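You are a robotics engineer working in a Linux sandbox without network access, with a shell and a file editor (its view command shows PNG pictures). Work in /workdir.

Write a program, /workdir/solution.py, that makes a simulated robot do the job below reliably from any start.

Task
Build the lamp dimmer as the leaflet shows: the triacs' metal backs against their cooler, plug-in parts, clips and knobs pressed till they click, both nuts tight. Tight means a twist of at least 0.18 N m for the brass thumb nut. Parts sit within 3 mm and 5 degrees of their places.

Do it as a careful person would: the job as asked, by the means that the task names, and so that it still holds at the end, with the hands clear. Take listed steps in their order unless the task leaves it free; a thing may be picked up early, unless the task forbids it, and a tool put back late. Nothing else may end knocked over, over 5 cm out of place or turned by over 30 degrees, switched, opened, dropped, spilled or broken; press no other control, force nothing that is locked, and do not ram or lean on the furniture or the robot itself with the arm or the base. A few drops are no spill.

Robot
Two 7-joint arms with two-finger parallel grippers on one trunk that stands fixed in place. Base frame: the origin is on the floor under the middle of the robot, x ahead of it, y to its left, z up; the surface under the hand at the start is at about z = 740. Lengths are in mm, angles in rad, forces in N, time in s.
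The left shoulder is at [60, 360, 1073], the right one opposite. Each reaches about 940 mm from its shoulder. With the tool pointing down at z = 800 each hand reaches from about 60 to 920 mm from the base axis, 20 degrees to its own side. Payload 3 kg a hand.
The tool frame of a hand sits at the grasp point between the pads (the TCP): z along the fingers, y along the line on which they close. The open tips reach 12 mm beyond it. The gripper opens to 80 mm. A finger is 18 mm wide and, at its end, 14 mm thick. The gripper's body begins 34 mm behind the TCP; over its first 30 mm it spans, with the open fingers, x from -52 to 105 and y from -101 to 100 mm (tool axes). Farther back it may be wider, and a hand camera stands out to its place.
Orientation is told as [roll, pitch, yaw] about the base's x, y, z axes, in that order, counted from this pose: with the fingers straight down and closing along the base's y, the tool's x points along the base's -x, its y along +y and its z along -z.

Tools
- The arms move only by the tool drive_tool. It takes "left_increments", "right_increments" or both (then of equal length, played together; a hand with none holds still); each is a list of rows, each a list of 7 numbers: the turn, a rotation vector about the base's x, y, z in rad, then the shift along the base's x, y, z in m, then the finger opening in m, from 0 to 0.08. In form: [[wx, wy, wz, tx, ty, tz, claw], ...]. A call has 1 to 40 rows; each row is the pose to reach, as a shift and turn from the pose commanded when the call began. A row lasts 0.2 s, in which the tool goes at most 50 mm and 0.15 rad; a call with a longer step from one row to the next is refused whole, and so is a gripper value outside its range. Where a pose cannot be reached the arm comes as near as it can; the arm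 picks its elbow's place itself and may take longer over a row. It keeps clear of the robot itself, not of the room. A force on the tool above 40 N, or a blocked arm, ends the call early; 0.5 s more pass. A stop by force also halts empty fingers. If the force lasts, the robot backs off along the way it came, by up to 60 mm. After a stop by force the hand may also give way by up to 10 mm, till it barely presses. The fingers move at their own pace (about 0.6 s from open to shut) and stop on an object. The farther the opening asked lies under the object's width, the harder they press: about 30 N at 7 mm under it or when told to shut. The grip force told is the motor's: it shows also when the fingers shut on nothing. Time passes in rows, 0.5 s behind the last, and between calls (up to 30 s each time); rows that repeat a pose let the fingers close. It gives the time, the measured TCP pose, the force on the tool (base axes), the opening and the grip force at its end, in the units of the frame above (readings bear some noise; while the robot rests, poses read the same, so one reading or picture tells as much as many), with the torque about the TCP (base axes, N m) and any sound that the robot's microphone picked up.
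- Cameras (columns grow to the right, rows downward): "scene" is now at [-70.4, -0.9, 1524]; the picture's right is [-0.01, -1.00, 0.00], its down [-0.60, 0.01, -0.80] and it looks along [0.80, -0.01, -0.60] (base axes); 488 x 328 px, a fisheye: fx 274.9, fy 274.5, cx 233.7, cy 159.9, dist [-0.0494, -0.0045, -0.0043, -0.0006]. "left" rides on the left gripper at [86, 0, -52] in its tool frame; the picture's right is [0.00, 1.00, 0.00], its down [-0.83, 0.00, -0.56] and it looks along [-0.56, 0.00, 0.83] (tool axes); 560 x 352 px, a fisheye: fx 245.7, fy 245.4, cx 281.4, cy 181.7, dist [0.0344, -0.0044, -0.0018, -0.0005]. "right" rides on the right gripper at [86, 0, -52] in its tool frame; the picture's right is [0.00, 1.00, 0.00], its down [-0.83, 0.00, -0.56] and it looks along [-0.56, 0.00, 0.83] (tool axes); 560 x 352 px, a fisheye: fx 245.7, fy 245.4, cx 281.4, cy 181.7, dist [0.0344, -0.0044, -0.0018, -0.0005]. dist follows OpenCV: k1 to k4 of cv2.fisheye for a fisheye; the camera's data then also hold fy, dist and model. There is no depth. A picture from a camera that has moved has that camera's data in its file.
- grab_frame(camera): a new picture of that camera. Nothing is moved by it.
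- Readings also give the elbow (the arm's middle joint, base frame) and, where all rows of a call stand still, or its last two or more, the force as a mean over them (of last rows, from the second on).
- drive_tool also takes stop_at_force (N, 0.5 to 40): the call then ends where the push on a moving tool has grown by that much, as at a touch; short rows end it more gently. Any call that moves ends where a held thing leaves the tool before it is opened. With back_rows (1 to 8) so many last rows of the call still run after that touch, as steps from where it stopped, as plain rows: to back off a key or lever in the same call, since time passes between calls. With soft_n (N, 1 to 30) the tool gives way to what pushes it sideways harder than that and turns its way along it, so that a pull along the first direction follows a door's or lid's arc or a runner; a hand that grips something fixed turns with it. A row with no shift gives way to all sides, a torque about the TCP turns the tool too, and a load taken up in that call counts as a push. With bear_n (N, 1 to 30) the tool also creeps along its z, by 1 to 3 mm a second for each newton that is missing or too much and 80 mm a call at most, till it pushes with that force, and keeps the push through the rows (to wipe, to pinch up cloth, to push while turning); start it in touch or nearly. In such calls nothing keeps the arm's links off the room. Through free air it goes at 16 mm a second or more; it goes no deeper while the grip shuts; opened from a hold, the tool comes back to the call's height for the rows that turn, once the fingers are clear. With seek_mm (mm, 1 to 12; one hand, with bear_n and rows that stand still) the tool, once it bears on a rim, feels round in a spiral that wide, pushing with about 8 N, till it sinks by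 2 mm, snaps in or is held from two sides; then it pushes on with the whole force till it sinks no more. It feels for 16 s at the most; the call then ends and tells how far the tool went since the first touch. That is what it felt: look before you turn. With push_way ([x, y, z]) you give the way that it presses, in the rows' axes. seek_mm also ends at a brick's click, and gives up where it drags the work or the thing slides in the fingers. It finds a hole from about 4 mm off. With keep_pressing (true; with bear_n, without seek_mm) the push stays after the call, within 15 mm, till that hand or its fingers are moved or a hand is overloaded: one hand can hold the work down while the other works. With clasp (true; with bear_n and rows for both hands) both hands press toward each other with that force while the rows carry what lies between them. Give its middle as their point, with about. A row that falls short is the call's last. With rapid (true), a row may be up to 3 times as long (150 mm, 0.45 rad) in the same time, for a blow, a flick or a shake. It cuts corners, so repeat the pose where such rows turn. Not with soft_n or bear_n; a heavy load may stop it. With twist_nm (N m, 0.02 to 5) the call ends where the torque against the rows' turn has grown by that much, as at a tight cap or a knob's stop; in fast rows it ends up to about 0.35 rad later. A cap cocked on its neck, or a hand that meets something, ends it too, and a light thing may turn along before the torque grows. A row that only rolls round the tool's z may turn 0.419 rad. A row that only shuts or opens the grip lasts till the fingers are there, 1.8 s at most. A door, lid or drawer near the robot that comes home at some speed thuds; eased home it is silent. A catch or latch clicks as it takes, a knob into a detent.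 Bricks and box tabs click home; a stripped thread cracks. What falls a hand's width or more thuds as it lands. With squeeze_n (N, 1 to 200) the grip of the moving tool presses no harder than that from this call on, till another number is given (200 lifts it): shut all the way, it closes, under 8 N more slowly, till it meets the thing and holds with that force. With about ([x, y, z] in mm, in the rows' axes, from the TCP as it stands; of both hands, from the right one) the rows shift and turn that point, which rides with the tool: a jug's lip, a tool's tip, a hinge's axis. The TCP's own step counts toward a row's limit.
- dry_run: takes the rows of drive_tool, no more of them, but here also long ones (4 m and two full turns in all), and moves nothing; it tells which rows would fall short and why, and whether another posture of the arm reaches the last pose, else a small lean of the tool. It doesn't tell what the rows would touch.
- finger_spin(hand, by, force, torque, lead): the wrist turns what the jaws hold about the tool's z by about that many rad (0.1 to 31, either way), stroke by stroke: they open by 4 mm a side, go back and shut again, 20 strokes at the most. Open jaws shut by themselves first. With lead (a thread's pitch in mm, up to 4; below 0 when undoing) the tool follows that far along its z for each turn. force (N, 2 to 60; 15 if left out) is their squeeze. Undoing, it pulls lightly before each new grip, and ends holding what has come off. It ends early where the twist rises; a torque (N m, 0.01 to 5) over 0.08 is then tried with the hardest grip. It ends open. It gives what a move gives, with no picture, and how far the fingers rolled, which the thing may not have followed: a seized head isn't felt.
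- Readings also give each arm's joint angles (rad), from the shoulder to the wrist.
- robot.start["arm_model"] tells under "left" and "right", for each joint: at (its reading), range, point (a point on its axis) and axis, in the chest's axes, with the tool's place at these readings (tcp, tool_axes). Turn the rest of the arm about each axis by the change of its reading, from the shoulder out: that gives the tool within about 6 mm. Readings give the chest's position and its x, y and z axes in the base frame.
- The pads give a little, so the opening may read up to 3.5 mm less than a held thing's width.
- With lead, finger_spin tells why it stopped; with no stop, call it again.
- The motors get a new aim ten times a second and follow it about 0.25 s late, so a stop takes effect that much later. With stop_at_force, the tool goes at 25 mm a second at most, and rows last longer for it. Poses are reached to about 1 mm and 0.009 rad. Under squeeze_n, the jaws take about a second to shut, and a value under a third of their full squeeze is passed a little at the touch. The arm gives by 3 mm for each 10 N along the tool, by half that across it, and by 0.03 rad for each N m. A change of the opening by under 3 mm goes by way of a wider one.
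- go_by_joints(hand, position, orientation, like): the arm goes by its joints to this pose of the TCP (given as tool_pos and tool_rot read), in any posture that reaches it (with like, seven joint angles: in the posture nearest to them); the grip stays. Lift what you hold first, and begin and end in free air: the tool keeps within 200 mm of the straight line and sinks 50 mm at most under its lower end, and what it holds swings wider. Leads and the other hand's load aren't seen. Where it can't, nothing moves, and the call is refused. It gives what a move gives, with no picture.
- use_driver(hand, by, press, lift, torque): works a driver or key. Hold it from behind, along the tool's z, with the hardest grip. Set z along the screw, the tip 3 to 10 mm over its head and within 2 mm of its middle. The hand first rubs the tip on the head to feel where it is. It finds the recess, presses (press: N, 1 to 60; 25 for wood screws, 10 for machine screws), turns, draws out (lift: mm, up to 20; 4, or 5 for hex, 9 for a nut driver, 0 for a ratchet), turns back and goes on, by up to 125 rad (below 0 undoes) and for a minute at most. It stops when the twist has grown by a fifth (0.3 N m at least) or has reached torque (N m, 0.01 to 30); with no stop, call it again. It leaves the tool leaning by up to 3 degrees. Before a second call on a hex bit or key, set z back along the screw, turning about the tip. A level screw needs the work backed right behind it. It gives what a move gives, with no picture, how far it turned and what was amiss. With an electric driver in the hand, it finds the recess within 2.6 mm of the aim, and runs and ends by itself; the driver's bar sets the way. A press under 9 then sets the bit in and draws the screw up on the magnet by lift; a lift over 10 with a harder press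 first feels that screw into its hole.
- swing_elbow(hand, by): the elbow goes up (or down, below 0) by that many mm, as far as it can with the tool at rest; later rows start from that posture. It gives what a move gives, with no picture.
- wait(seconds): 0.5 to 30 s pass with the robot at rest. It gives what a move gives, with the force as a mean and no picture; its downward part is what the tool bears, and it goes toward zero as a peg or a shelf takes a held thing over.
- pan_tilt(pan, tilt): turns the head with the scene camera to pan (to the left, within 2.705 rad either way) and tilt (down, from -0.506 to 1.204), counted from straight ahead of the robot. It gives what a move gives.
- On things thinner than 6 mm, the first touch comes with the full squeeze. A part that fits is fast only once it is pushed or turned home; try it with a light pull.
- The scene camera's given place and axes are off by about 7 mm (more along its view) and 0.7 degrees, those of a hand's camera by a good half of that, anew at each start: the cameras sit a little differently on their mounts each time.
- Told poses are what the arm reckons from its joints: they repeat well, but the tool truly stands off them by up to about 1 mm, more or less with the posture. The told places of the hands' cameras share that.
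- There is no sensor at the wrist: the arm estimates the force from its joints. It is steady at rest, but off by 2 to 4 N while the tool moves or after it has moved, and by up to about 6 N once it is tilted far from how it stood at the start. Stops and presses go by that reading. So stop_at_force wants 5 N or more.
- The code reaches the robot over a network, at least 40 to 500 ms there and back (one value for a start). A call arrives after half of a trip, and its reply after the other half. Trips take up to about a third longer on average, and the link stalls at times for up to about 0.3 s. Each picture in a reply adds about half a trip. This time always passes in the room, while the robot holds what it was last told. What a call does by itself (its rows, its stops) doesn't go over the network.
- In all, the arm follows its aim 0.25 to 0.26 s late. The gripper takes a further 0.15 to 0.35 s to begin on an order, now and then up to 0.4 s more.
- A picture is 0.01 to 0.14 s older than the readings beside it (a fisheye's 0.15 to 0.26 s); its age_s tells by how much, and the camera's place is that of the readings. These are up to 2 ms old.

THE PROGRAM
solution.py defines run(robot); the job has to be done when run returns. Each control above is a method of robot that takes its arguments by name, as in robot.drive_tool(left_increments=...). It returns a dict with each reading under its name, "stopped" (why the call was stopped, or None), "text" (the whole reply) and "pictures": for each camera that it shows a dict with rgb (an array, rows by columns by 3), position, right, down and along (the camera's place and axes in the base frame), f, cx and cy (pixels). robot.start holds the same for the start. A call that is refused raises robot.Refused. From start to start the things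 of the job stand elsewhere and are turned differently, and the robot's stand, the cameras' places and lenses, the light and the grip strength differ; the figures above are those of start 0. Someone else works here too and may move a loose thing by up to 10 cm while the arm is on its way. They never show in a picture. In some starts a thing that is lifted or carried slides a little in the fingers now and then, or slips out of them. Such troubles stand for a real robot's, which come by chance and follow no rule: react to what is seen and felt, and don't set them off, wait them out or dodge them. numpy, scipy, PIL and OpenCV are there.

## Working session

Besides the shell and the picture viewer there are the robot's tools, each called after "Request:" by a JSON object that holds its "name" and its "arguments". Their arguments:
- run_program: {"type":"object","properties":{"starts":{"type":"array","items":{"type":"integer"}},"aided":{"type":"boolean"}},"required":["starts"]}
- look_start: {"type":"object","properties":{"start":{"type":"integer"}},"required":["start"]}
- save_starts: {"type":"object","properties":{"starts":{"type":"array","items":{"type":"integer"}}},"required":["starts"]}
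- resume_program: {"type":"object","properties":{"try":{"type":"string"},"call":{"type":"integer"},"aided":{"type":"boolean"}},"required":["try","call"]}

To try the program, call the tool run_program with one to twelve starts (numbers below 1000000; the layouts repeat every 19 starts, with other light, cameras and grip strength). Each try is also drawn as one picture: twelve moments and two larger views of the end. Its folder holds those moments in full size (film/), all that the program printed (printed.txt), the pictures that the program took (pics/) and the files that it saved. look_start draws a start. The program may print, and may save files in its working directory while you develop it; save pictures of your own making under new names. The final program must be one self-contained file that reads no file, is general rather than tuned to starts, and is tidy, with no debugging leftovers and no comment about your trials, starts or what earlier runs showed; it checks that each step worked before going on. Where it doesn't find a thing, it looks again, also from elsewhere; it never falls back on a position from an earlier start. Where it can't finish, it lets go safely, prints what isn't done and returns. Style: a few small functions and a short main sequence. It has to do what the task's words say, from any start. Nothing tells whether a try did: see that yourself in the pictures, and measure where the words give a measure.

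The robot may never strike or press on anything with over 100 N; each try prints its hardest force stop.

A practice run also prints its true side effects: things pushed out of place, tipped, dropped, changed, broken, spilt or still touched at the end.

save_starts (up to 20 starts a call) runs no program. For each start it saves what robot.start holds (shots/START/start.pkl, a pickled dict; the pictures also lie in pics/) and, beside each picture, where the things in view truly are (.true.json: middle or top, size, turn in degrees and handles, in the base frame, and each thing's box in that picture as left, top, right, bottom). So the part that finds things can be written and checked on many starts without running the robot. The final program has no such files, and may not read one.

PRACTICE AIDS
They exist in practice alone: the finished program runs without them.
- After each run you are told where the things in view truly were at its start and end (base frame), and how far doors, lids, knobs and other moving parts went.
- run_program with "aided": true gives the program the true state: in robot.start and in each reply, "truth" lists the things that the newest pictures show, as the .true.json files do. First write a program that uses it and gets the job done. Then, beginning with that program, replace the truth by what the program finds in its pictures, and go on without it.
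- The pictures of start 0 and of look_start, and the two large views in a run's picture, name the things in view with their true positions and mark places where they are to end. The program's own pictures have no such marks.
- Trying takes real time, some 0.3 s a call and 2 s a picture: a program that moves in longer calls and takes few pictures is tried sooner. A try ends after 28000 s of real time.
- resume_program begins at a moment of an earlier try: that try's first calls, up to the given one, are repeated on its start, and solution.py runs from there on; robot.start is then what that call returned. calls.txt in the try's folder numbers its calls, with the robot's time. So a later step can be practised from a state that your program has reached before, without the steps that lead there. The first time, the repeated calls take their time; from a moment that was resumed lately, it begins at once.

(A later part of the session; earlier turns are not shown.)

```bash
cd /workdir; cat src/e_arm.py src/f_cell.py
```

```text
# ---------------------------------------------------------------- arms

DOWN = pose(axes=np.diag([-1., 1., -1.]))


class Arm:
    """One arm: its kinematics, its moves and its camera."""

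    def __init__(self, robot, side):
        self.robot, self.side, self.sign = robot, side, 1 if side == 'left' else -1
        model, chest = robot.start['arm_model'][side], pose(robot.start['chest position'], np.array(robot.start['chest axes']).T)
        self.zero, self.limits = np.array(model['at']), np.array(model['range'])
        self.pivots, self.axes = apply(chest, np.array(model['point'])), unit(np.array(model['axis']) @ chest[:3, :3].T)
        self.rest = chest @ pose(model['tcp'], np.array(model['tool_axes']).T)
        self.cross = np.cross(np.eye(3), self.axes[:, None])
        self.held, self.grip = None, np.eye(4)
        self.read(robot.start)
        self.aim, self.opening = self.T, self.width
        self.mount, self.white = inv(self.T) @ camera_pose(robot.start['pictures'][side]), np.ones(3)

    def read(self, reply):
        def value(name):
            return np.array(reply[f'{self.side}_{name}'], float)
        self.reply, self.q, self.width = reply, value('joint angles'), float(value('width'))
        self.T = pose(value('tool_pos'), Rotation.from_euler('xyz', value('tool_rot')).as_matrix()) @ DOWN
        self.force, self.squeeze = value('ft_force'), float(value('grip_force'))
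        if self.held:
            self.held.T = self.T @ self.grip
        return reply

    def frames(self, q):
        """For rows of joint angles: the tool's poses, the joints' places and their axes."""
        angle = (q - self.zero)[..., None, None]
        steps = np.zeros(q.shape + (4, 4))
        steps[..., :3, :3] = np.eye(3) + np.sin(angle) * self.cross + (1 - np.cos(angle)) * (self.cross @ self.cross)
        steps[..., :3, 3], steps[..., 3, 3] = self.pivots - (steps[..., :3, :3] @ self.pivots[..., None])[..., 0], 1
        for k in range(1, 7):
            steps[:, k] = steps[:, k - 1] @ steps[:, k]
        turns = steps[..., :3, :3]
        return steps[:, 6] @ self.rest, (turns @ self.pivots[..., None])[..., 0] + steps[..., :3, 3], (turns @ self.axes[..., None])[..., 0]

    def solve(self, poses, near=None):
        """Joint angles for each pose, with the elbow up, and a cost that is infinite out of reach."""
        seeds = np.array([[0, .3, 0, 1.8, 0, 1.2, roll] for roll in (-2.7, -.8, 1.1)])
        q = np.tile(seeds, (len(poses), 1)) if near is None else np.array(np.broadcast_to(near, (len(poses), 7)))
        goal = np.repeat(poses, len(q) // len(poses), 0)
        low, high = self.limits[:, 0] + .2, self.limits[:, 1] - .2
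        low[3] = .7
        liked, stiff = np.array([0, 0, 0, 2, 0, 1.1, -.8]), np.array([.05, .02, 1, .02, .05, .05, .01])
        for damping in np.geomspace(.02, 2e-5, 22):
            tool, pivots, axes = self.frames(q)
            twist = np.cross(tool[:, :3, :3], goal[:, :3, :3], axis=1).sum(2) / 2
            miss = np.c_[(goal[:, :3, 3] - tool[:, :3, 3]) / 300, unit(twist) * np.radians(apart(tool, goal)[1])[:, None]]
            slopes = np.concatenate([np.cross(axes, tool[:, None, :3, 3] - pivots) / 300, axes], 2)
            over = q - np.clip(q, low + .15, high - .15)
            weight = damping * (stiff + .2 + 20 * (over != 0))
            pull = damping * (stiff * (liked - q) - 20 * over)
            step = np.linalg.solve(slopes @ slopes.swapaxes(1, 2) + weight[:, None] * np.eye(7),
                                   slopes @ miss[..., None] + pull[..., None])[..., 0]
            q = np.clip(q + step * np.minimum(1, .5 / (np.abs(step).max(1, keepdims=True) + 1e-9)), low, high)
        mm, degrees = apart(self.frames(q)[0], goal)
        cost = np.abs(q[:, 2]) + .1 * np.abs(q - self.q).sum(1) + 3 * np.abs(q - np.clip(q, low + .25, high - .25)).sum(1)
        cost = np.where((mm < 1.5) & (degrees < .5), cost, np.inf).reshape(len(poses), -1)
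        row, best = np.arange(len(poses)), cost.argmin(1)
        return q.reshape(len(poses), -1, 7)[row, best], cost[row, best]

    def links(self, q):
        """Poses of balls that cover the arm from the elbow to the wrist."""
        pivots = self.frames(q)[1]
        places = pivots[:, 3, None] + (pivots[:, 5] - pivots[:, 3])[:, None] * np.linspace(0, 1, 6)[:, None]
        return nudge(np.concatenate([places, 0 * places], 2).reshape(-1, 6))

    def body(self):
        """The hand and the arm as things."""
        return [Thing(hand(round(self.width * 2) / 2), self.T)] + [Thing(LINK, T) for T in self.links(self.q[None])]

    def room(self, q, things, limit=25., tools=None, load=True):
        """How far the hand, its load and the arm stay from the things at rows of joint angles."""
        tools = self.frames(q)[0] if tools is None else tools
        gap = np.minimum(gaps(hand(round(self.width)), tools, things, limit),
                         gaps(LINK, self.links(q), things, limit).reshape(len(q), -1).min(1))
        if self.held and load:
            gap = np.minimum(gap, gaps(self.held.shape, tools @ self.grip, things, limit))
        return gap

    def swing(self, q, T=None, splits=3):
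        """Goes to a posture by the joints; where that is refused, in shorter stretches and at last by rows."""
        way = np.linspace(self.q, q, 9)
        tools = self.frames(way)[0]
        T = tools[-1] if T is None else T
        with warnings.catch_warnings():
            warnings.simplefilter('ignore')
            angles = Rotation.from_matrix((T @ DOWN)[:3, :3]).as_euler('xyz')
        try:
            self.read(self.robot.go_by_joints(hand=self.side, position=T[:3, 3].tolist(),
                                              orientation=angles.tolist(), like=q.tolist()))
            self.aim = T
        except self.robot.Refused:
            if splits and np.abs(q - self.q).max() > .9:
                self.swing(way[4], None, splits - 1)
                return self.swing(q, T, splits - 1)
            self.move(*tools[1:-1], T, pace=30, rest=1)
        if self.reply['stopped'] or apart(self.T, T)[0] > 10:
            self.aim = self.T
            raise Trouble(f'the {self.side} arm did not get there: {self.reply["stopped"] or "it fell short"}')

    def move(self, *poses, opening=None, pace=35., rest=0, **options):
        """Drives the tool along straight lines through the poses; returns the reply."""
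        self.opening = self.opening if opening is None else float(np.clip(opening, 0, 80))
        start, path = self.aim, [self.aim]
        for T in poses:
            last = path[-1]
            spin = Rotation.from_matrix(T[:3, :3] @ last[:3, :3].T).as_rotvec()
            count = int(max(norm(T[:3, 3] - last[:3, 3]) / pace, norm(spin) / .12)) + 1
            path += [pose(last[:3, 3] + (T[:3, 3] - last[:3, 3]) * k, Rotation.from_rotvec(spin * k).as_matrix() @ last[:3, :3])
                     for k in np.arange(1, count + 1) / count]
        rows = [[*Rotation.from_matrix(T[:3, :3] @ start[:3, :3].T).as_rotvec().tolist(),
                 *((T[:3, 3] - start[:3, 3]) / 1000).tolist(), self.opening / 1000]
                for T in (path[1:] or path) + path[-1:] * rest]
        if len(rows) > 40:
            raise Trouble('the way is too long for one move')
        reply = self.read(self.robot.drive_tool(**{f'{self.side}_increments': rows}, **options))
        gave_way = reply['stopped'] or 'bear_n' in options or 'soft_n' in options or apart(self.T, path[-1])[0] > 8
        self.aim = self.T if gave_way else path[-1]
        return reply

    def steer(self, T, **options):
        """Goes straight to a pose and takes up what the arm falls short of it."""
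        for _ in range(3):
            self.move(T @ inv(self.T) @ self.aim, pace=15, rest=1, **options)
            mm, degrees = apart(self.T, T)
            if self.reply['stopped'] or mm < .2 and degrees < .3:
                break
        return self.reply

    def look(self, hands):
        picture = self.robot.grab_frame(camera=self.side)['pictures'][self.side]
        view = View(picture, self.T @ self.mount, hands, self.white)
        view.arm, view.tool = self, self.T
        return view


def camera_pose(picture):
    u, _, v = np.linalg.svd(np.array([picture['right'], picture['down'], picture['along']]).T)
    return pose(picture['position'], u @ v)


# ---------------------------------------------------------------- the work place

class Cell:
    """The two arms and all that is known to stand on the bench."""

    def __init__(self, robot):
        self.robot, self.arms = robot, [Arm(robot, 'left'), Arm(robot, 'right')]
        self.kit, self.fixed, self.parts, self.leaflet, self.ground = np.eye(4), [], [], [], None

    @property
    def built(self):
        return [part for part in self.parts if part.built_in]

    @property
    def loose(self):
        return [part for part in self.parts if not part.built_in]

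    def set_kit(self, T):
        self.kit, self.fixed = T, [Thing(shape, T) for shape in (KIT, TABLE, WALL, *HOLDERS)]

    def things(self, *left_out):
        return [t for t in self.fixed + self.leaflet + self.parts if t not in left_out]

    def other(self, arm):
        return self.arms[1 - self.arms.index(arm)]

    def obstacles(self, arm):
        return self.things(arm.held) + self.other(arm).body()

    def look(self, arm):
        return arm.look(arm.body()[:1] + self.other(arm).body())

    def home(self, arm):
        return shift(430, 350 * arm.sign, 1030) @ DOWN

    def is_parked(self, arm):
        return norm((arm.T - self.home(arm))[:2, 3]) < 10 and arm.T[2, 3] > 1020

    def park(self, arm):
        if not self.is_parked(arm):
            self.travel(arm, self.home(arm))

    def travel(self, arm, T, q=None):
        """Takes the hand through free air to a pose, by a way that is clear; a parked arm makes way for it."""
        if q is None:
            q, cost = (a[0] for a in arm.solve(T[None]))
            if np.isinf(cost):
                raise Trouble(f'a pose is out of reach of the {arm.side} arm')
        other = self.other(arm)
        if self.is_parked(other) and other.T[2, 3] < 1200 and arm.room(np.linspace(arm.q, q, 9), other.body(), 50).min() < 50:
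            self.travel(other, shift(z=370) @ self.home(other))
        things = self.obstacles(arm)
        first, last = arm.room(np.array([arm.q, q]), things, 18)
        for route in self.routes(arm, T, q) if last > -1 else []:
            stops = [arm.q, *route, q]
            path = np.vstack([np.linspace(a, b, int(np.abs(b - a) @ [40, 40, 25, 30, 12, 12, 6]) + 2) for a, b in zip(stops, stops[1:])])
            places = arm.frames(path)[0][:, :3, 3]
            needed = np.minimum(first + np.clip(norm(places - places[0]) - 15, 0, None) / 12,
                                last + np.clip(norm(places - places[-1]) - 15, 0, None) / 12)
            if (arm.room(path, things, 18) >= np.minimum(needed, 18) - 1.5).all():
                for stop in route:
                    arm.swing(stop)
                return arm.swing(q, T)
        raise Trouble(f'no clear way for the {arm.side} arm')

    def routes(self, arm, T, q):
        """Lists of stops on the way, from the straight way to wide detours."""
        yield []
        home = arm.solve(self.home(arm)[None])[0][0]
        for lift, back, away in ((70, 0, 0), (0, 0, 70), (140, 40, 0), (60, 120, 0), (80, 0, 120), (220, 100, 0)):
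            raised = [shift(*unit(arm.pivots[0, :2] - P[:2, 3]) * back, lift) @ P @ shift(z=-away) for P in (arm.T, T)]
            first, last = arm.solve(np.array(raised), np.array([arm.q, q]))[0]
            yield from ([first], [last], [first, last], [first, home, last])

    def viewpoint(self, arm, target, near, seen=(), along=(0, 0, 0), avoid=()):
        """A pose from which the camera sees the target points well, unlike the views seen, and along a line."""
        centre = target.mean(0)
        tools = VIEW_TURNS.copy()
        sight = (tools @ arm.mount)[:, :3, :3] @ VIEW_SPOTS[:, :, None]
        distance = VIEW_RANGES * near
        tools[:, :3, 3] = centre - sight[..., 0] * distance[:, None] - tools[:, :3, :3] @ arm.mount[:3, 3]
        cost = 2.5 * np.log(VIEW_RANGES) + apart(tools, arm.T)[1] / 150 + 2 * (1 - VIEW_SPOTS[:, 2]) + (1 + tools[:, 2, 2])
        cost -= 4 * np.abs(sight[..., 0] @ along)
        for view in seen:
            cost += 4 * np.clip((sight[..., 0] @ unit(centre - view.eye)) ** 2 - .35, 0, 1)
        eyes = np.repeat((tools @ arm.mount)[:, :3, 3], len(target), 0)
        rays = np.tile(target, (len(tools), 1)) - eyes
        hidden = cast(self.obstacles(arm), eyes, unit(rays))[0] < norm(rays) - 2
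        cost += 5 * hidden.reshape(len(tools), -1).mean(1)
        things, best = self.obstacles(arm) + list(avoid), (np.inf,)
        for chunk in np.array_split(np.argsort(cost), len(cost) // 60):
            chunk = chunk[gaps(hand(round(arm.width)), tools[chunk], things, 20) >= 20] if cost[chunk[0]] + 1.5 < best[0] else []
            if len(chunk):
                q, strain = arm.solve(tools[chunk])
                strain += (45 - arm.room(q, self.other(arm).body(), 45)) / 12
                total = np.where(arm.room(q, things, 20) >= 18, cost[chunk] + strain, np.inf)
                if total.min() < best[0]:
                    best = total.min(), tools[chunk[total.argmin()]], q[total.argmin()]
        if np.isinf(best[0]):
            raise Trouble('no place to look from')
        return best[1:]


VIEW_TURNS, VIEW_SPOTS, VIEW_RANGES = (np.array(column) for column in zip(*[
    (turn('z', yaw) @ turn('y', pitch) @ DOWN, unit(np.array([across, down, 1])), far)
    for yaw in range(0, 360, 30) for pitch in (-35, -15, 5, 25) for across in (-.5, 0, .5) for down in (-.35, .05)
    for far in (1, 1.25, 1.55, 1.9, 2.3, 2.8)]))


# ---------------------------------------------------------------- first look round

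def ground_map(views, T, xs, ys, value):
    """The mean over the views of a value of the colours, on a grid in the plane z = 0 of a frame."""
    points = apply(T, np.stack([*np.meshgrid(xs, ys, indexing='ij'), np.zeros((len(xs), len(ys)))], -1))
    total, count = 0, 1e-3
    for view in views:
        pixels = view.project(points)
        total, count = total + value(view.colours(pixels)) * view.shows(pixels), count + view.shows(pixels)
    return total / count


def blueness(rgb):
    return np.clip(np.log((np.abs(rgb[..., 2]) + 8) / (np.abs(rgb[..., 0]) + 8)), -.3, .7)


def find_pale(views, T, xs, ys, yaws, outside):
    """The pose, in a plane, at which pale turns into the table's blue along an outline.

    outside(points) tells how far points lie outside of the outline."""
    blue = cv2.GaussianBlur(ground_map(views, T, xs, ys, blueness).astype(np.float32), None, 1.5)
    grid = np.stack(np.meshgrid(np.arange(-420., 421, 4), np.arange(-420., 421, 4), indexing='ij'), -1)
    best = []
    for yaw in yaws:
        far = outside(grid @ turn('z', yaw)[:2, :2])
        rim = np.sign(far) * (np.abs(far) < 26)
        answer = cv2.filter2D(blue - blue.mean(), -1, rim.astype(np.float32), borderType=cv2.BORDER_CONSTANT)
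        i, j = np.unravel_index(answer.argmax(), answer.shape)
        best.append((answer.max(), xs[i], ys[j], yaw))
    _, x, y, yaw = max(best)
    return T @ shift(x, y) @ turn('z', yaw)


def find_kit(views):
    return find_pale(views, shift(z=748), np.arange(150., 1200, 4), np.arange(-750., 750, 4), range(-114, -65, 3),
                     lambda p: (np.abs(p) - [380, 150]).max(-1))


def find_leaflet(views, kit):
    return find_pale(views, kit @ shift(z=-8), np.arange(-500., 500, 4), np.arange(156., 480, 4), range(-30, 31, 2),
                     lambda p: np.maximum(np.abs(p[..., 0]) - 210, -p[..., 1]) + 99 * (p[..., 1] > 50))


def balance(cell, arm, views):
    """Scales the camera's colours so that the mat is white."""
    points = apply(cell.kit, np.array([(x, y, 0.) for x in range(-360, 361, 15) for y in range(-135, 136, 15) if abs(x) > 130 or abs(y) > 95]))
    seen = np.vstack([view.colours(view.project(points)[None])[0][view.shows(view.project(points))] for view in views])
    light = np.argsort(seen.sum(1))[int(.5 * len(seen)):int(.9 * len(seen))]
    arm.white = np.median(seen[light], 0)
    for view in views:
        view.rgb /= arm.white.astype(np.float32)


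def centre_on_pads(arm, views):
    """Shifts the camera's mount till the pads fall on what is dark in all its pictures."""
    steps = np.array(list(itertools.product(np.arange(-15, 15.1, 1.5), repeat=3)))
    score = 0
    for view in views:
        pads = Thing(view.hands[0].shape, np.eye(4))
        camera, view.T = view.T, arm.mount
        point, _, normal, contrast = outline(view, pads, [], 80)
        view.T = camera
        pixels = view.pixels(apply(inv(arm.mount), point) - steps[:, None])
        light = View.colours(view, (pixels + 2 * normal)).mean(-1) - View.colours(view, (pixels - 2 * normal)).mean(-1)
        score = score + np.clip(light, -.3, .3) @ np.sign(contrast.mean(1))
    arm.mount = arm.mount @ shift(*steps[score.argmax()])


def calibrate(cell, views):
    """Finds the kit's pose and how the cameras sit, from the edges of the kit and of the fingers."""
    def placed(step):
        return cell.kit @ nudge(step[:6]), [arm.mount @ nudge(s) for arm, s in zip(cell.arms, step[6:].reshape(2, 6))]

    def sights(step):
        (kit, mounts), rows = placed(step), []
        for view in views:
            camera, kit_things = view.tool @ mounts[cell.arms.index(view.arm)], [Thing(KIT, kit), Thing(TABLE, kit)]
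            rows += [(view, camera, kit_things[0], kit_things[1:] + view.hands), (view, camera, view.hands[0], kit_things)]
        return rows

    for spread, reaches in (([10, 10, 1, 1e-6, 1e-6, .03] + ([1.5] * 3 + [.01] * 3) * 2, (12, 9, 6, 4)),
                            ([3, 3, 1, 1e-6, 1e-6, .01] + ([2] * 3 + [.01] * 3) * 2, (3, 3, 2, 2))):
        step, evidence = adjust(sights, spread, reaches)
        kit, (cell.arms[0].mount, cell.arms[1].mount) = placed(step)
        cell.set_kit(kit)
    for view in views:
        view.T = view.tool @ view.arm.mount
    return evidence.mean()


def sweep(cell, arm, shifted=0):
    """Pictures from above of the arm's half of the bench, with the fingers at several openings."""
    cell.park(cell.other(arm))
    views = []
    for x, y, yaw, opening in ((360, -210, 0, 80), (380, -50, 0, 80), (200, -40, 0, 55), (170, -210, 0, 55),
                               (0, -150, 0, 30), (110, -20, 75, 80)):
        eye = apply(cell.kit, np.array([[-arm.sign * (x + shifted), y + shifted, 225.]]))[0]
        tools = np.array([turn('z', -arm.sign * yaw) @ turn('y', pitch) @ DOWN for pitch in (8, 0, -8, -16, -24)])
        tools[:, :3, 3] = eye - tools[:, :3, :3] @ arm.mount[:3, 3]
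        q, cost = arm.solve(tools)
        good = np.flatnonzero(np.isfinite(cost) & (arm.room(q, cell.obstacles(arm)) > 15))
        if len(good):
            if abs(opening - arm.opening) > 1:
                arm.move(opening=opening)
            cell.travel(arm, tools[good[0]], q[good[0]])
            views.append(cell.look(arm))
    return views


def get_bearings(cell):
    """Finds the kit and calibrates the cameras; returns pictures of the whole bench."""
    start = cell.robot.start['pictures']
    first = [View(picture, camera_pose(picture), [], np.ones(3)) for picture in start.values()]
    cell.set_kit(find_kit(first))
    cell.leaflet = [Thing(LEAFLET, cell.kit @ shift(x, 180, -8)) for x in (-400, 0, 400)]
    views = []
    for arm in cell.arms:
        own = sweep(cell, arm)
        balance(cell, arm, own)
        centre_on_pads(arm, own)
        views += own
    if calibrate(cell, views) < .3:
        raise Trouble('the kit is not where the pictures seemed to show it')
    cell.leaflet, cell.ground = [Thing(LEAFLET, find_leaflet(views, cell.kit))], Ground(cell.kit)
    return views
```

```bash
cd /workdir; cat src/g_grips.py dev/hooks.py
```

```text
# ---------------------------------------------------------------- choosing grips

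def across(axis, middle, size, turned=np.eye(4), cost=0.):
    """A block of a part that the fingers can take across one of its axes."""
    T = {'x': turn('z', -90), 'y': np.eye(4), 'z': turn('x', 90)}[axis]
    return shift(*middle) @ turned @ T, np.abs(T[:3, :3].T @ size), cost


HOLDS = dict(
    board=[across('y', (0, -11, 4.6), (60, 10.3, 9))]
    + [hold for s in BOTH for hold in (across('x', (58 * s, -4, 4.6), (12.3, 27, 9)), across('y', (22 * s, 26, 7), (21, 9.2, 14)))],
    cover=[across('y', (0, 5, 88), (66, 12, 10))],
    cooler=[across('y', (0, 0, 23), (20, 24, 16)), across('x', (0, 2, 23), (19.5, 20, 16), cost=.5), across('z', (0, -10.5, 25), (90, 3, 20))]
    + [hold for s in BOTH for hold in (across('x', (42 * s, 1.5, 7), (8, 21, 14)), across('y', (40 * s, 0, 23), (12, 24, 16)),
                                       across('y', (42 * s, 1.5, 7), (8, 21, 14)), across('x', (39.6 * s, 2, 23), (12.8, 20, 16)))],
    triac=[across(axis, (0, 0, 10.5), (16, 5, 21)) for axis in 'xy'],
    clip=[across(axis, (0, 0, 20.3), (14, 5.3, 10)) for axis in 'xy'] + [across(axis, (0, 0, 7), (14, 13.6, 14), cost=3) for axis in 'xy'],
    choke=[across('x', (0, 0, 16), (11, 21, 21)), across('y', (0, 0, 1.6), (15, 28, 3))]
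    + [across('y', (0, 0, 16), (10, 25, 7), turn('x', a)) for a in range(-45, 46, 15)],
    fuse=[across(axis, (0, 0, 9), (24, 10, 18)) for axis in 'xyz'],
    capacitor=[across(axis, (0, 0, 9.5), (26, 10, 19)) for axis in 'xyz'],
    nut=[across('y', (0, 0, 10), (7, 26, 10))],
    knob=[across('y', (0, 0, 8.5), (7, 23, 17))])


@functools.lru_cache(maxsize=None)
def grips(kind):
    """The ways to hold a kind of part: the tool's poses in its frame, the widths, and how poor each hold is."""
    rows = []
    for H, (a, width, b), extra in HOLDS[kind.name]:
        face = np.stack(np.meshgrid(np.arange(.5 - a / 2, a / 2), 0, np.arange(.5 - b / 2, b / 2)), -1).reshape(-1, 3)
        flips = (0, 180) if kind.folds == 1 or H[2, 1] > .9 else (0,)
        for angle in range(0, 360, 10):
            T = H @ turn('y', angle)
            (x, _, z), weight = apply(turn('y', -angle), face).T, apply(inv(T), kind.mark[None])[0]
            for aside in np.arange(-int(x.max() / 4), int(x.max() / 4) + 1) * 4.:
                under = np.abs(x - aside) < 8.3
                for depth in (3.4, 5, 7, 9, 12, 16):
                    tips = z[under].min() + depth
                    touch = np.c_[x, z][under & (z < tips - 1) & (z > tips - 17)]
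                    if len(touch) > 20 and tips < z.max() + 9:
                        lever = norm(np.r_[touch.mean(0), 0] - weight[[0, 2, 1]]) / np.sqrt(kind.shape.radius)
                        cost = extra + 4 / norm(touch.std(0)) + 40 / len(touch) + .3 * lever + abs(aside - touch[:, 0].mean()) / 12
                        rows += [(T @ shift(aside, 0, tips - 12.1) @ turn('z', flip), round(width), cost) for flip in flips]
    G, width, cost = (np.array(column) for column in zip(*rows))
    free = clearance(G[:, None] @ [shift(z=-back) for back in (0, 10)], width + 3, [Thing(kind.shape, np.eye(4))]) > .6
    return G[free], width[free], cost[free]


def clearance(paths, openings, things, limit=5.):
    """The least gap between the things and the hand along each path of tool poses."""
    gap = np.full(len(paths), float(limit))
    for opening, step in itertools.product(np.unique(openings), range(paths.shape[1])):
        rows = np.flatnonzero((openings == opening) & (gap > 0))
        if len(rows):
            gap[rows] = np.minimum(gap[rows], gaps(hand(int(opening)), paths[rows, step], things, limit))
    return gap


def tilt(tools):
    return np.degrees(np.arccos(np.clip(-tools[..., 2, 2], -1, 1)))


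class Grip:
    """An arm, the pose of its tool in the part's frame, the part's width there, and where the tool is to go."""

    def __init__(self, arm, G, width, cost=0., tool=None, number=None, opening=None):
        self.arm, self.G, self.width, self.cost, self.tool, self.number = arm, G, width, cost, tool, number
        self.opening = opening or width + 8

    def changed(self, **values):
        return Grip(**{**vars(self), **values})

    @property
    def seat(self):
        return self.tool @ inv(self.G)


def options(cell, part, T, lifts, most_tilt, favoured=()):
    """The grips with which the arms can come to a part at a pose, and lift it from there; best first."""
    G, width, cost = grips(part.kind)
    number, things = np.tile(np.arange(len(G)), part.kind.folds), cell.things(part)
    G, width = (part.kind.same[:, None] @ G).reshape(-1, 4, 4), width[number]
    tools = T @ G
    cost = np.where(tilt(tools) <= most_tilt, cost[number] + (tilt(tools) / 40) ** 2 + .3 * RANDOM.random(len(G)), np.inf)
    cost[apply(tools, hand(20).corners)[..., 2].min(1) < cell.kit[2, 3] - 7.5] = np.inf
    rows = np.argsort(cost - 3 * np.isin(number, favoured))[:min(np.isfinite(cost).sum(), 1400)]
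    paths = np.concatenate([tools[rows, None] @ [shift(z=-back) for back in (0, 12, 30, 60)],
                            [shift(z=up) for up in lifts] @ tools[rows, None]], 1)
    gap = clearance(paths, width[rows] + 4, things, 6)
    rows, paths, gap = rows[gap > 1], paths[gap > 1], gap[gap > 1]
    roomy = clearance(paths, width[rows] + 9, things, 2) >= np.minimum(gap, 2)
    cost[rows] += 4 / gap - .6 * roomy
    found = []
    for arm in cell.arms if len(rows) else []:
        q, strain = arm.solve(tools[rows])
        strain += arm.solve(shift(z=max(lifts)) @ tools[rows], q)[1] + arm.solve(tools[rows] @ shift(z=-60), q)[1]
        strain[gaps(LINK, arm.links(q), things, 12).reshape(len(q), -1).min(1) < 12] = np.inf
        found += [Grip(arm, G[k], width[k], cost[k] + more / 6, tools[k], number[k], width[k] + 4 + 5 * wide)
                  for k, more, wide in zip(rows, strain, roomy) if np.isfinite(more)]
    return sorted(found, key=lambda grip: grip.cost)


def pick_options(cell, part, favoured=()):
    return options(cell, part, part.T, (30, 70), 55, favoured)


def seat_options(cell, part, seat):
    """All grips from which an arm can seat the part, each with the tool's best pose at the seat."""
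    found = options(cell, part, seat, (10, 22, part.kind.entry + 35), 2 if part.shape is NUT else 45)
    best = {(grip.arm, grip.number): grip for grip in found[::-1]}
    return [grip.changed(G=same @ grip.G) for grip in best.values() for same in part.kind.same]


def between_hands(pairs):
    """For pairs of grips: the least gap when either hand opens and backs off while the other holds the part."""
    gap, backs = np.full(len(pairs), 6.), [shift(z=-back) for back in (0, 18, 45)]
    for order in pairs, [pair[::-1] for pair in pairs]:
        paths = np.array([inv(holding.G) @ leaving.G for holding, leaving in order])[:, None] @ backs
        held, opened = np.array([(holding.width, leaving.width + 8) for holding, leaving in order]).T
        for width in np.unique(held):
            rows = np.flatnonzero((held == width) & (gap > 0))
            gap[rows] = np.minimum(gap[rows], clearance(paths[rows], opened[rows], [Thing(hand(int(width)), np.eye(4))], 6))
    return gap


def pairings(firsts, seconds, worst=np.inf):
    """The pairs of grips in which one hand can take the part from the other, with their costs; best first."""
    def column(grips, value):
        return np.array([value(grip) for grip in grips], float)

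    if not firsts or not seconds:
        return []
    facing = column(firsts, lambda grip: grip.G[:3, 2]) @ column(seconds, lambda grip: grip.G[:3, 2]).T
    cost = column(firsts, lambda grip: grip.cost)[:, None] + column(seconds, lambda grip: grip.cost) + 2 + 3 * np.clip(facing + .5, 0, 1)
    cost[(facing > -.1) | (column(firsts, lambda grip: grip.arm.sign)[:, None] == column(seconds, lambda grip: grip.arm.sign))] = np.inf
    rows, found = np.flatnonzero(cost + 1 < worst), []
    rows = rows[np.argsort(cost.ravel()[rows] + 1.2 * np.log(RANDOM.random(len(rows))))][:12000]
    for chunk in np.split(rows, range(1000, len(rows), 1000)) if len(rows) else []:
        pairs = [(firsts[row // len(seconds)], seconds[row % len(seconds)]) for row in chunk]
        found += [(total + 8 / gap - 1, *pair) for total, gap, pair in zip(cost.ravel()[chunk], between_hands(pairs), pairs) if gap > 1.5]
        if len(found) > 150:
            break
    return sorted((pairing for pairing in found if pairing[0] < worst), key=lambda pairing: pairing[0])


def meeting(cell, part, first, second):
    """The part's pose low over the mat at which both arms can hold it, with their joint angles, or None."""
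    left, right = (grip.G[:3, 2] for grip in sorted((first, second), key=lambda grip: -grip.arm.sign))
    y = unit(right - left)
    x = unit(np.cross(y, -(left + right) + [.001, .002, .003]))
    upright = inv(pose(part.shape.middle, np.c_[x, y, np.cross(x, y)]))
    poses = np.array([pose(apply(cell.kit, np.array([[0, -115., height]]))[0]) @ turn('z', yaw) @ turn('x', roll) @ turn('y', pitch) @ upright
                      for height in (140, 210) for yaw in (-35, 0, 35) for roll in (-20, 0, 20) for pitch in range(0, 360, 30)])
    cost, angles = (poses[:, 2, 3] - cell.kit[2, 3]) / 70, []
    for grip in first, second:
        q, strain = grip.arm.solve(poses @ grip.G)
        cost += strain + grip.arm.solve(poses @ grip.G @ shift(z=-70), q)[1] + tilt(poses @ grip.G) / 45
        angles.append(q)
    for k in np.argsort(cost)[:min(np.isfinite(cost).sum(), 40)]:
        (a, b), (qa, qb) = (first.arm, second.arm), (q[k:k + 1] for q in angles)
        things = cell.things(part)
        if min(a.room(qa, things + [Thing(LINK, T) for T in b.links(qb)], load=False)[0],
               b.room(qb, things + [Thing(LINK, T) for T in a.links(qa)], load=False)[0]) >= 20:
            return poses[k], qa[0], qb[0]


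def plan(cell, part, places):
    """The grip that takes a part and the grip that seats it, which may be the other hand's; or None."""
    picks, best = pick_options(cell, part, [place.number for place in places]), {(place.arm, place.number): place for place in places}
    direct = [(pick.cost + best[pick.arm, pick.number].cost, pick, best[pick.arm, pick.number]) for pick in picks if (pick.arm, pick.number) in best]
    cost, pick, place = min(direct, key=lambda choice: choice[0], default=(np.inf, None, None))
    for _, first, second in pairings(picks[:600], [] if part.kind.large else places, cost - 2)[:60:4]:
        if meeting(cell, part, first, second):
            return first, second
    return pick and (pick, place.changed(G=pick.G))


# ---------------------------------------------------------------- choosing free places

@functools.lru_cache(maxsize=None)
def hand_room(radius):
    return Shape([drum(0, 0, 2 * radius, 3, 45, 'hand', faint=True), drum(0, 0, min(5 * radius, 210), 45, 150, 'hand', faint=True)], 50)


def lowest(part, T):
    return apply(T, part.shape.corners)[..., 2].min(-1)


def freedom(cell, part, poses):
    """A mark for how much room a hand would have round the part at each pose."""
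    feet = np.array([shift(*(T @ shift(*part.shape.middle))[:2, 3], lowest(part, T)) for T in poses])
    rings = sum(gaps(hand_room(round(part.shape.radius) + more), feet, cell.things(part), 1) > 0 for more in (0, 5, 10, 16, 22))
    return rings + gaps(part.shape, poses, [other for other in cell.loose if other is not part], 60) / 30


def free_place(cell, arm):
    """The tool's pose at which the held part hangs just over a free place of the mat."""
    part, things = arm.held, cell.obstacles(arm)
    lie = upright(part.T) if part.kind.large else part.T if tilt(arm.T) < 35 else DOWN @ arm.grip
    lie = pose(axes=lie[:3, :3]) @ shift(*-part.shape.middle)
    spots = apply(cell.kit, np.array([(x, y, 0.) for x in range(-340, 341, 20) for y in range(-115, 116, 23)]))
    poses = np.array([shift(*spot) @ turn('z', RANDOM.uniform(-1, 1) * (25 if part.kind.large else 100)) @ lie for spot in spots])
    poses[:, 2, 3] += cell.kit[2, 3] - lowest(part, poses)
    cost = norm(spots - part.middle) / 200 + norm(spots - arm.pivots[0]) / 200 - freedom(cell, part, poses)
    cost += 3 * (gaps(part.shape, shift(z=2) @ poses, things, 1) < 0)
    poses = shift(z=18 if part.kind.large else 8) @ poses
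    q, strain = arm.solve(poses @ inv(arm.grip))
    cost = np.where(arm.room(q, things, 3) >= 2, cost + strain / 2, np.inf)
    if np.isinf(cost.min()):
        raise Trouble(f'no place to put the {part.kind.name} down')
    return poses[cost.argmin()] @ inv(arm.grip)


def touches(cell, part, top, ways=(np.eye(4),), least_gap=1.):
    """The arms and poses with which shut fingertips can press on a point of a part and go on along ways; best first."""
    tools = np.array([shift(*top) @ turn('z', yaw) @ turn('y', lean) @ DOWN @ shift(z=-12.1) for yaw in range(0, 360, 15) for lean in (0, -12, 12, -25, 25)])
    paths = np.concatenate([np.array(ways) @ tools[:, None], [shift(z=up) for up in (15, 50)] @ tools[:, None]], 1)
    gap, found = clearance(paths, np.zeros(len(tools)), cell.things(part)), []
    for arm in cell.arms:
        q, strain = arm.solve(tools)
        strain += arm.solve(ways[-1] @ tools, q)[1] + arm.solve(shift(z=50) @ tools, q)[1]
        cost = strain / 6 + tilt(tools) / 12 + 3 / np.maximum(gap, .5)
        found += [(cost[k], arm, tools[k]) for k in np.flatnonzero(np.isfinite(cost) & (gap > least_gap))]
    return [touch[1:] for touch in sorted(found, key=lambda touch: touch[0])]


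def top_of(part):
    """The point of a part's upper side that lies over its coloured body."""
    above = part.mark + [0, 0, 100]
    return above - [0, 0, min(cast([part], above, np.array([[0., 0, -1]]))[0][0], 100)]


def way_out(cell, part):
    """An arm, the pose of its tool and a shift with which the fingertips drag a part to where it has more room; or None."""
    steps = np.array([shift(far * np.cos(way), far * np.sin(way)) for way in np.radians(range(0, 360, 20)) for far in (15, 28, 45, 70)])
    shares = np.linspace(0, 1, 9)[:, None, None]
    paths = np.eye(4) + (steps[:, None] - np.eye(4)) * shares
    gap = gaps(part.shape, (shift(z=3) @ paths @ part.T).reshape(-1, 4, 4), cell.things(part), 1).reshape(len(steps), -1)
    on_table = apply(inv(cell.kit) @ steps, part.middle[None])[:, 0, 1] > -180
    gain = freedom(cell, part, steps @ part.T) - freedom(cell, part, part.T[None]) - norm(steps[:, :3, 3]) / 60 + RANDOM.random(len(steps))
    for k in np.argsort(-gain)[:40]:
        if on_table[k] and gap[k].min() > min(gap[k, 0], 0) - .5:
            for arm, tool in touches(cell, part, top_of(part), paths[k, ::2], -.5):
                return arm, tool, steps[k]


_log = open('log.txt', 'w')
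def say(*a):
    print('[%d]' % len(_calls), *a, file=_log, flush=True)
def _truth(part):
    names = dict(board='dimmer board', cover='dimmer cover', cooler='triac cooler', triac='power triac', clip='spring clip', choke='ring choke', fuse='plug-in fuse', capacitor='mains capacitor', nut='brass thumb nut', knob='dimmer knob')
    r = _calls[-1][2] if _calls and not isinstance(_calls[-1][2], str) else {}
    c = [t for t in r.get('truth') or [] if t['name'] == names[part.kind.name]]
    if not c: return ''
    t = min(c, key=lambda t: norm(part.middle - t['centre']))
    return ' true %s tilt %d/%d' % ((np.array(t['centre']) - part.middle).round(1).tolist(), t['tilt'], round(np.degrees(np.arccos(np.clip(part.T[2, 2], -1, 1)))))
def _hook():
    import sys, os, pickle
    g = globals(); count = [0]
    def overlay(view, things, others, size=240):
        p = things[0]; c = view.project(p.middle); r = float(min(170, p.shape.radius * 1.7 * 245 / norm(view.eye - p.middle)))
        k = size / 2 / r; M = np.array([[k, 0, size / 2 - k * c[0]], [0, k, size / 2 - k * c[1]]])
        im = (255 * np.clip(cv2.warpAffine(view.rgb, M, (size, size), flags=cv2.INTER_CUBIC) * .7, 0, 1) ** .7).astype(np.uint8)
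        for t, col in zip(things, [(255, 0, 255), (0, 255, 255), (255, 255, 0)]):
            for q in outline(view, t, [o for o in list(things) + list(others) if o is not t] + view.hands, 300)[1]:
                cv2.circle(im, tuple(np.round((M @ np.r_[q, 1]) * 16).astype(int)), 7, col, -1, cv2.LINE_AA, 4)
        return im
    def snap(name, part, views, things):
        from PIL import Image
        os.makedirs('ov', exist_ok=True); count[0] += 1
        extra = [t for t in things if t.shape is BOARD and norm(t.middle - part.middle) < 130]
        ims = [overlay(v, [part] + extra, things) for v in views[-3:]]
        txt = '%d %s %s %.1f/%.2f' % (count[0], name, part.kind.name[:5], part.colour_fit, part.edge_fit)
        cv2.putText(ims[0], txt, (3, 14), 0, .45, (255, 255, 0))
        Image.fromarray(np.hstack(ims)).save('ov/%03d_%s_%s.png' % (count[0], name, part.kind.name)); return txt
    cases = open('cases.bin', 'wb')
    shapes = {id(s): k for k, s in enumerate([KIT, TABLE, WALL, LEAFLET, LINK, *HOLDERS])}
    def meta(t):
        return (t.kind.name if isinstance(t, Part) else shapes[id(t.shape)] if id(t.shape) in shapes else float(np.ptp([s.corners[:, 1].mean() for s in t.shape.solids[:8:4]]) - 9.2), t.T.copy())
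    def case(what, caller, part, views, things, args, result):
        pickle.dump(dict(n=count[0], what=what, caller=caller, part=part and meta(part), things=[meta(t) for t in things], args=args, result=result,
                         truth=_calls[-1][2].get('truth'), views=[dict(at=v.at, T=v.T, white=v.arm.white, side=v.arm.side, tool=v.tool, hands=[meta(t) for t in v.hands]) for v in views]), cases); cases.flush()
    look0 = Arm.look
    def look(self, hands):
        v = look0(self, hands); v.at = _calls[-1][1]; return v
    Arm.look = look
    def wrap(name):
        def deco(f):
            old = g[name]
            g[name] = lambda *a, **k: f(old, sys._getframe(1).f_code.co_name, *a, **k)
        return deco
    @wrap('track')
    def _(old, caller, part, views, things, *a, **k):
        r = old(part, views, things, *a, **k)
        say('   %s moved %.1f mm %.1f deg%s' % (snap(caller, r, views, things), norm(r.middle - part.middle), apart(r.T, part.T)[1], _truth(r)))
        case('track', caller, part, views, things, a, r.T); return r
    @wrap('discover')
    def _(old, caller, guess, views, things, prior):
        r = old(guess, views, things, prior)
        if caller != 'spot': say('   %s %s%s' % (snap('study', r[0], views, things), [round(p.score) for p in r], _truth(r[0]))); case('study', caller, guess, views, things, (), r[0].T)
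        return r
    @wrap('plan')
    def _(old, caller, cell, part, places):
        o = old(cell, part, places)
        if not o: say('  NO PLAN'); return o
        a, b = o
        say('  plan %.1f+%.1f %s w%d/%d tilt %.0f %s' % (a.cost, b.cost, a.arm.side, a.width, a.opening, tilt(a.tool), a.G[:3, 3].round()) + (' -> %s w%d' % (b.arm.side, b.width) if b.arm is not a.arm else '') + ' place tilt %.0f %s' % (tilt(b.tool), b.G[:3, 3].round()))
        return o
    @wrap('survey')
    def _(old, caller, cell, *a):
        old(cell, *a); case('survey', caller, None, a[0], cell.fixed + cell.leaflet + cell.built, (), [meta(p) for p in cell.loose]); say('SURVEY', ' '.join('%s(%d,%d)' % (p.kind.name[:4], *apply(inv(cell.kit), p.middle[None])[0, :2]) for p in cell.loose))
    @wrap('build_in')
    def _(old, caller, cell, kind, place):
        say(kind.name.upper(), place[:3, 3]); g['_seat'] = (cell.built[0].T if cell.built else cell.kit @ shift(z=21.6)) @ place
        pickle.dump(dict(call=len(_calls), kit=cell.kit, leaflet=cell.leaflet[0].T, parts=[(p.kind.name, p.T, p.built_in) for p in cell.parts],
                         arms=[(a.mount, a.white, a.q, a.T, a.aim, a.width, a.opening) for a in cell.arms]), open('state_%02d.pkl' % len(cell.built), 'wb'))
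        try: old(cell, kind, place)
        except Trouble as e:
            say('GIVING UP', e); print('GAVE UP', kind.name)
            if kind.name in 'board cover nut knob': raise
            clear_hands(cell)
    @wrap('push')
    def _(old, caller, arm, depth, force):
        z = arm.T[2, 3]; r = old(arm, depth, force)
        say('    push %d N went %.1f of %.1f' % (force, z - arm.T[2, 3], depth), 'off %s' % (arm.held.T - _seat)[:3, 3].round(1) if arm.held else '', 'F', arm.force.round(), 'w', arm.width, 'stop' if arm.reply['stopped'] else '', arm.reply.get('heard', '')); return r
    @wrap('height_in_seat')
    def _(old, caller, part, seat):
        r = old(part, seat)
        if caller == 'put_in': say('  misfit', (part.T - seat)[:3, 3].round(1), apart(part.T @ part.kind.same, seat)[1].min().round(1), r)
        return r
    @wrap('insert')
    def _(old, caller, cell, arm, eyes, seat):
        if len(eyes) < 2: say('  NO WATCHER')
        r = old(cell, arm, eyes, seat)
        if arm.held.shape is COOLER: push(arm, 9, 26)
        return r
    swing0 = Arm.swing
    def swing(self, q, T=None, splits=3):
        n = len(_calls)
        try: return swing0(self, q, T, splits)
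        finally:
            if splits == 3 and len(_calls) > n + 1: say('    refused', self.side, ' '.join('x' if c[1] is None else c[0][0] for c in _calls[n:]), 'dq %.2f' % np.abs(self.q - q).max())
    Arm.swing = swing
    @wrap('grasp')
    def _(old, caller, cell, part, grip, *a):
        try: old(cell, part, grip, *a)
        finally: say('  grasp w %.1f of %d F %s g %.0f' % (grip.arm.width, grip.width, grip.arm.force.round(), grip.arm.squeeze))
    for name in 'drag put_down press_home tighten clear_hands hand_over'.split():
        @wrap(name)
        def _(old, caller, *a, name=name):
            say('  --', name); return old(*a)
    move0 = Arm.move
    def move(self, *a, **k):
        r = move0(self, *a, **k)
        if 'bear_n' in k: say('    bear', k, 'off %s' % (self.held.T - _seat)[:3, 3].round(1) if self.held else '', self.force.round(), r['text'].split('head pan')[1].splitlines()[1:])
        return r
    Arm.move = move
    read0 = Arm.read
    def read(self, reply):
        r = read0(self, reply)
        if _calls and _calls[-1][0] == 'finger_spin': say('    spin', (self.T - _seat)[:3, 3].round(1), 'tilt %.1f' % tilt(self.T), self.width, r[self.side + '_wrist_torque'], r['stopped'], r['text'].split('head pan')[1].splitlines()[1:])
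        elif r.get('heard') and 'snap' not in r['heard']: say('    HEARD', r['heard'])
        return r
    Arm.read = read
    def init(self, *a):
        Exception.__init__(self, *a); say('TROUBLE', *a)
    Trouble.__init__ = init
_hook()
ATTEMPTS = 6
run = recorded(run)
```

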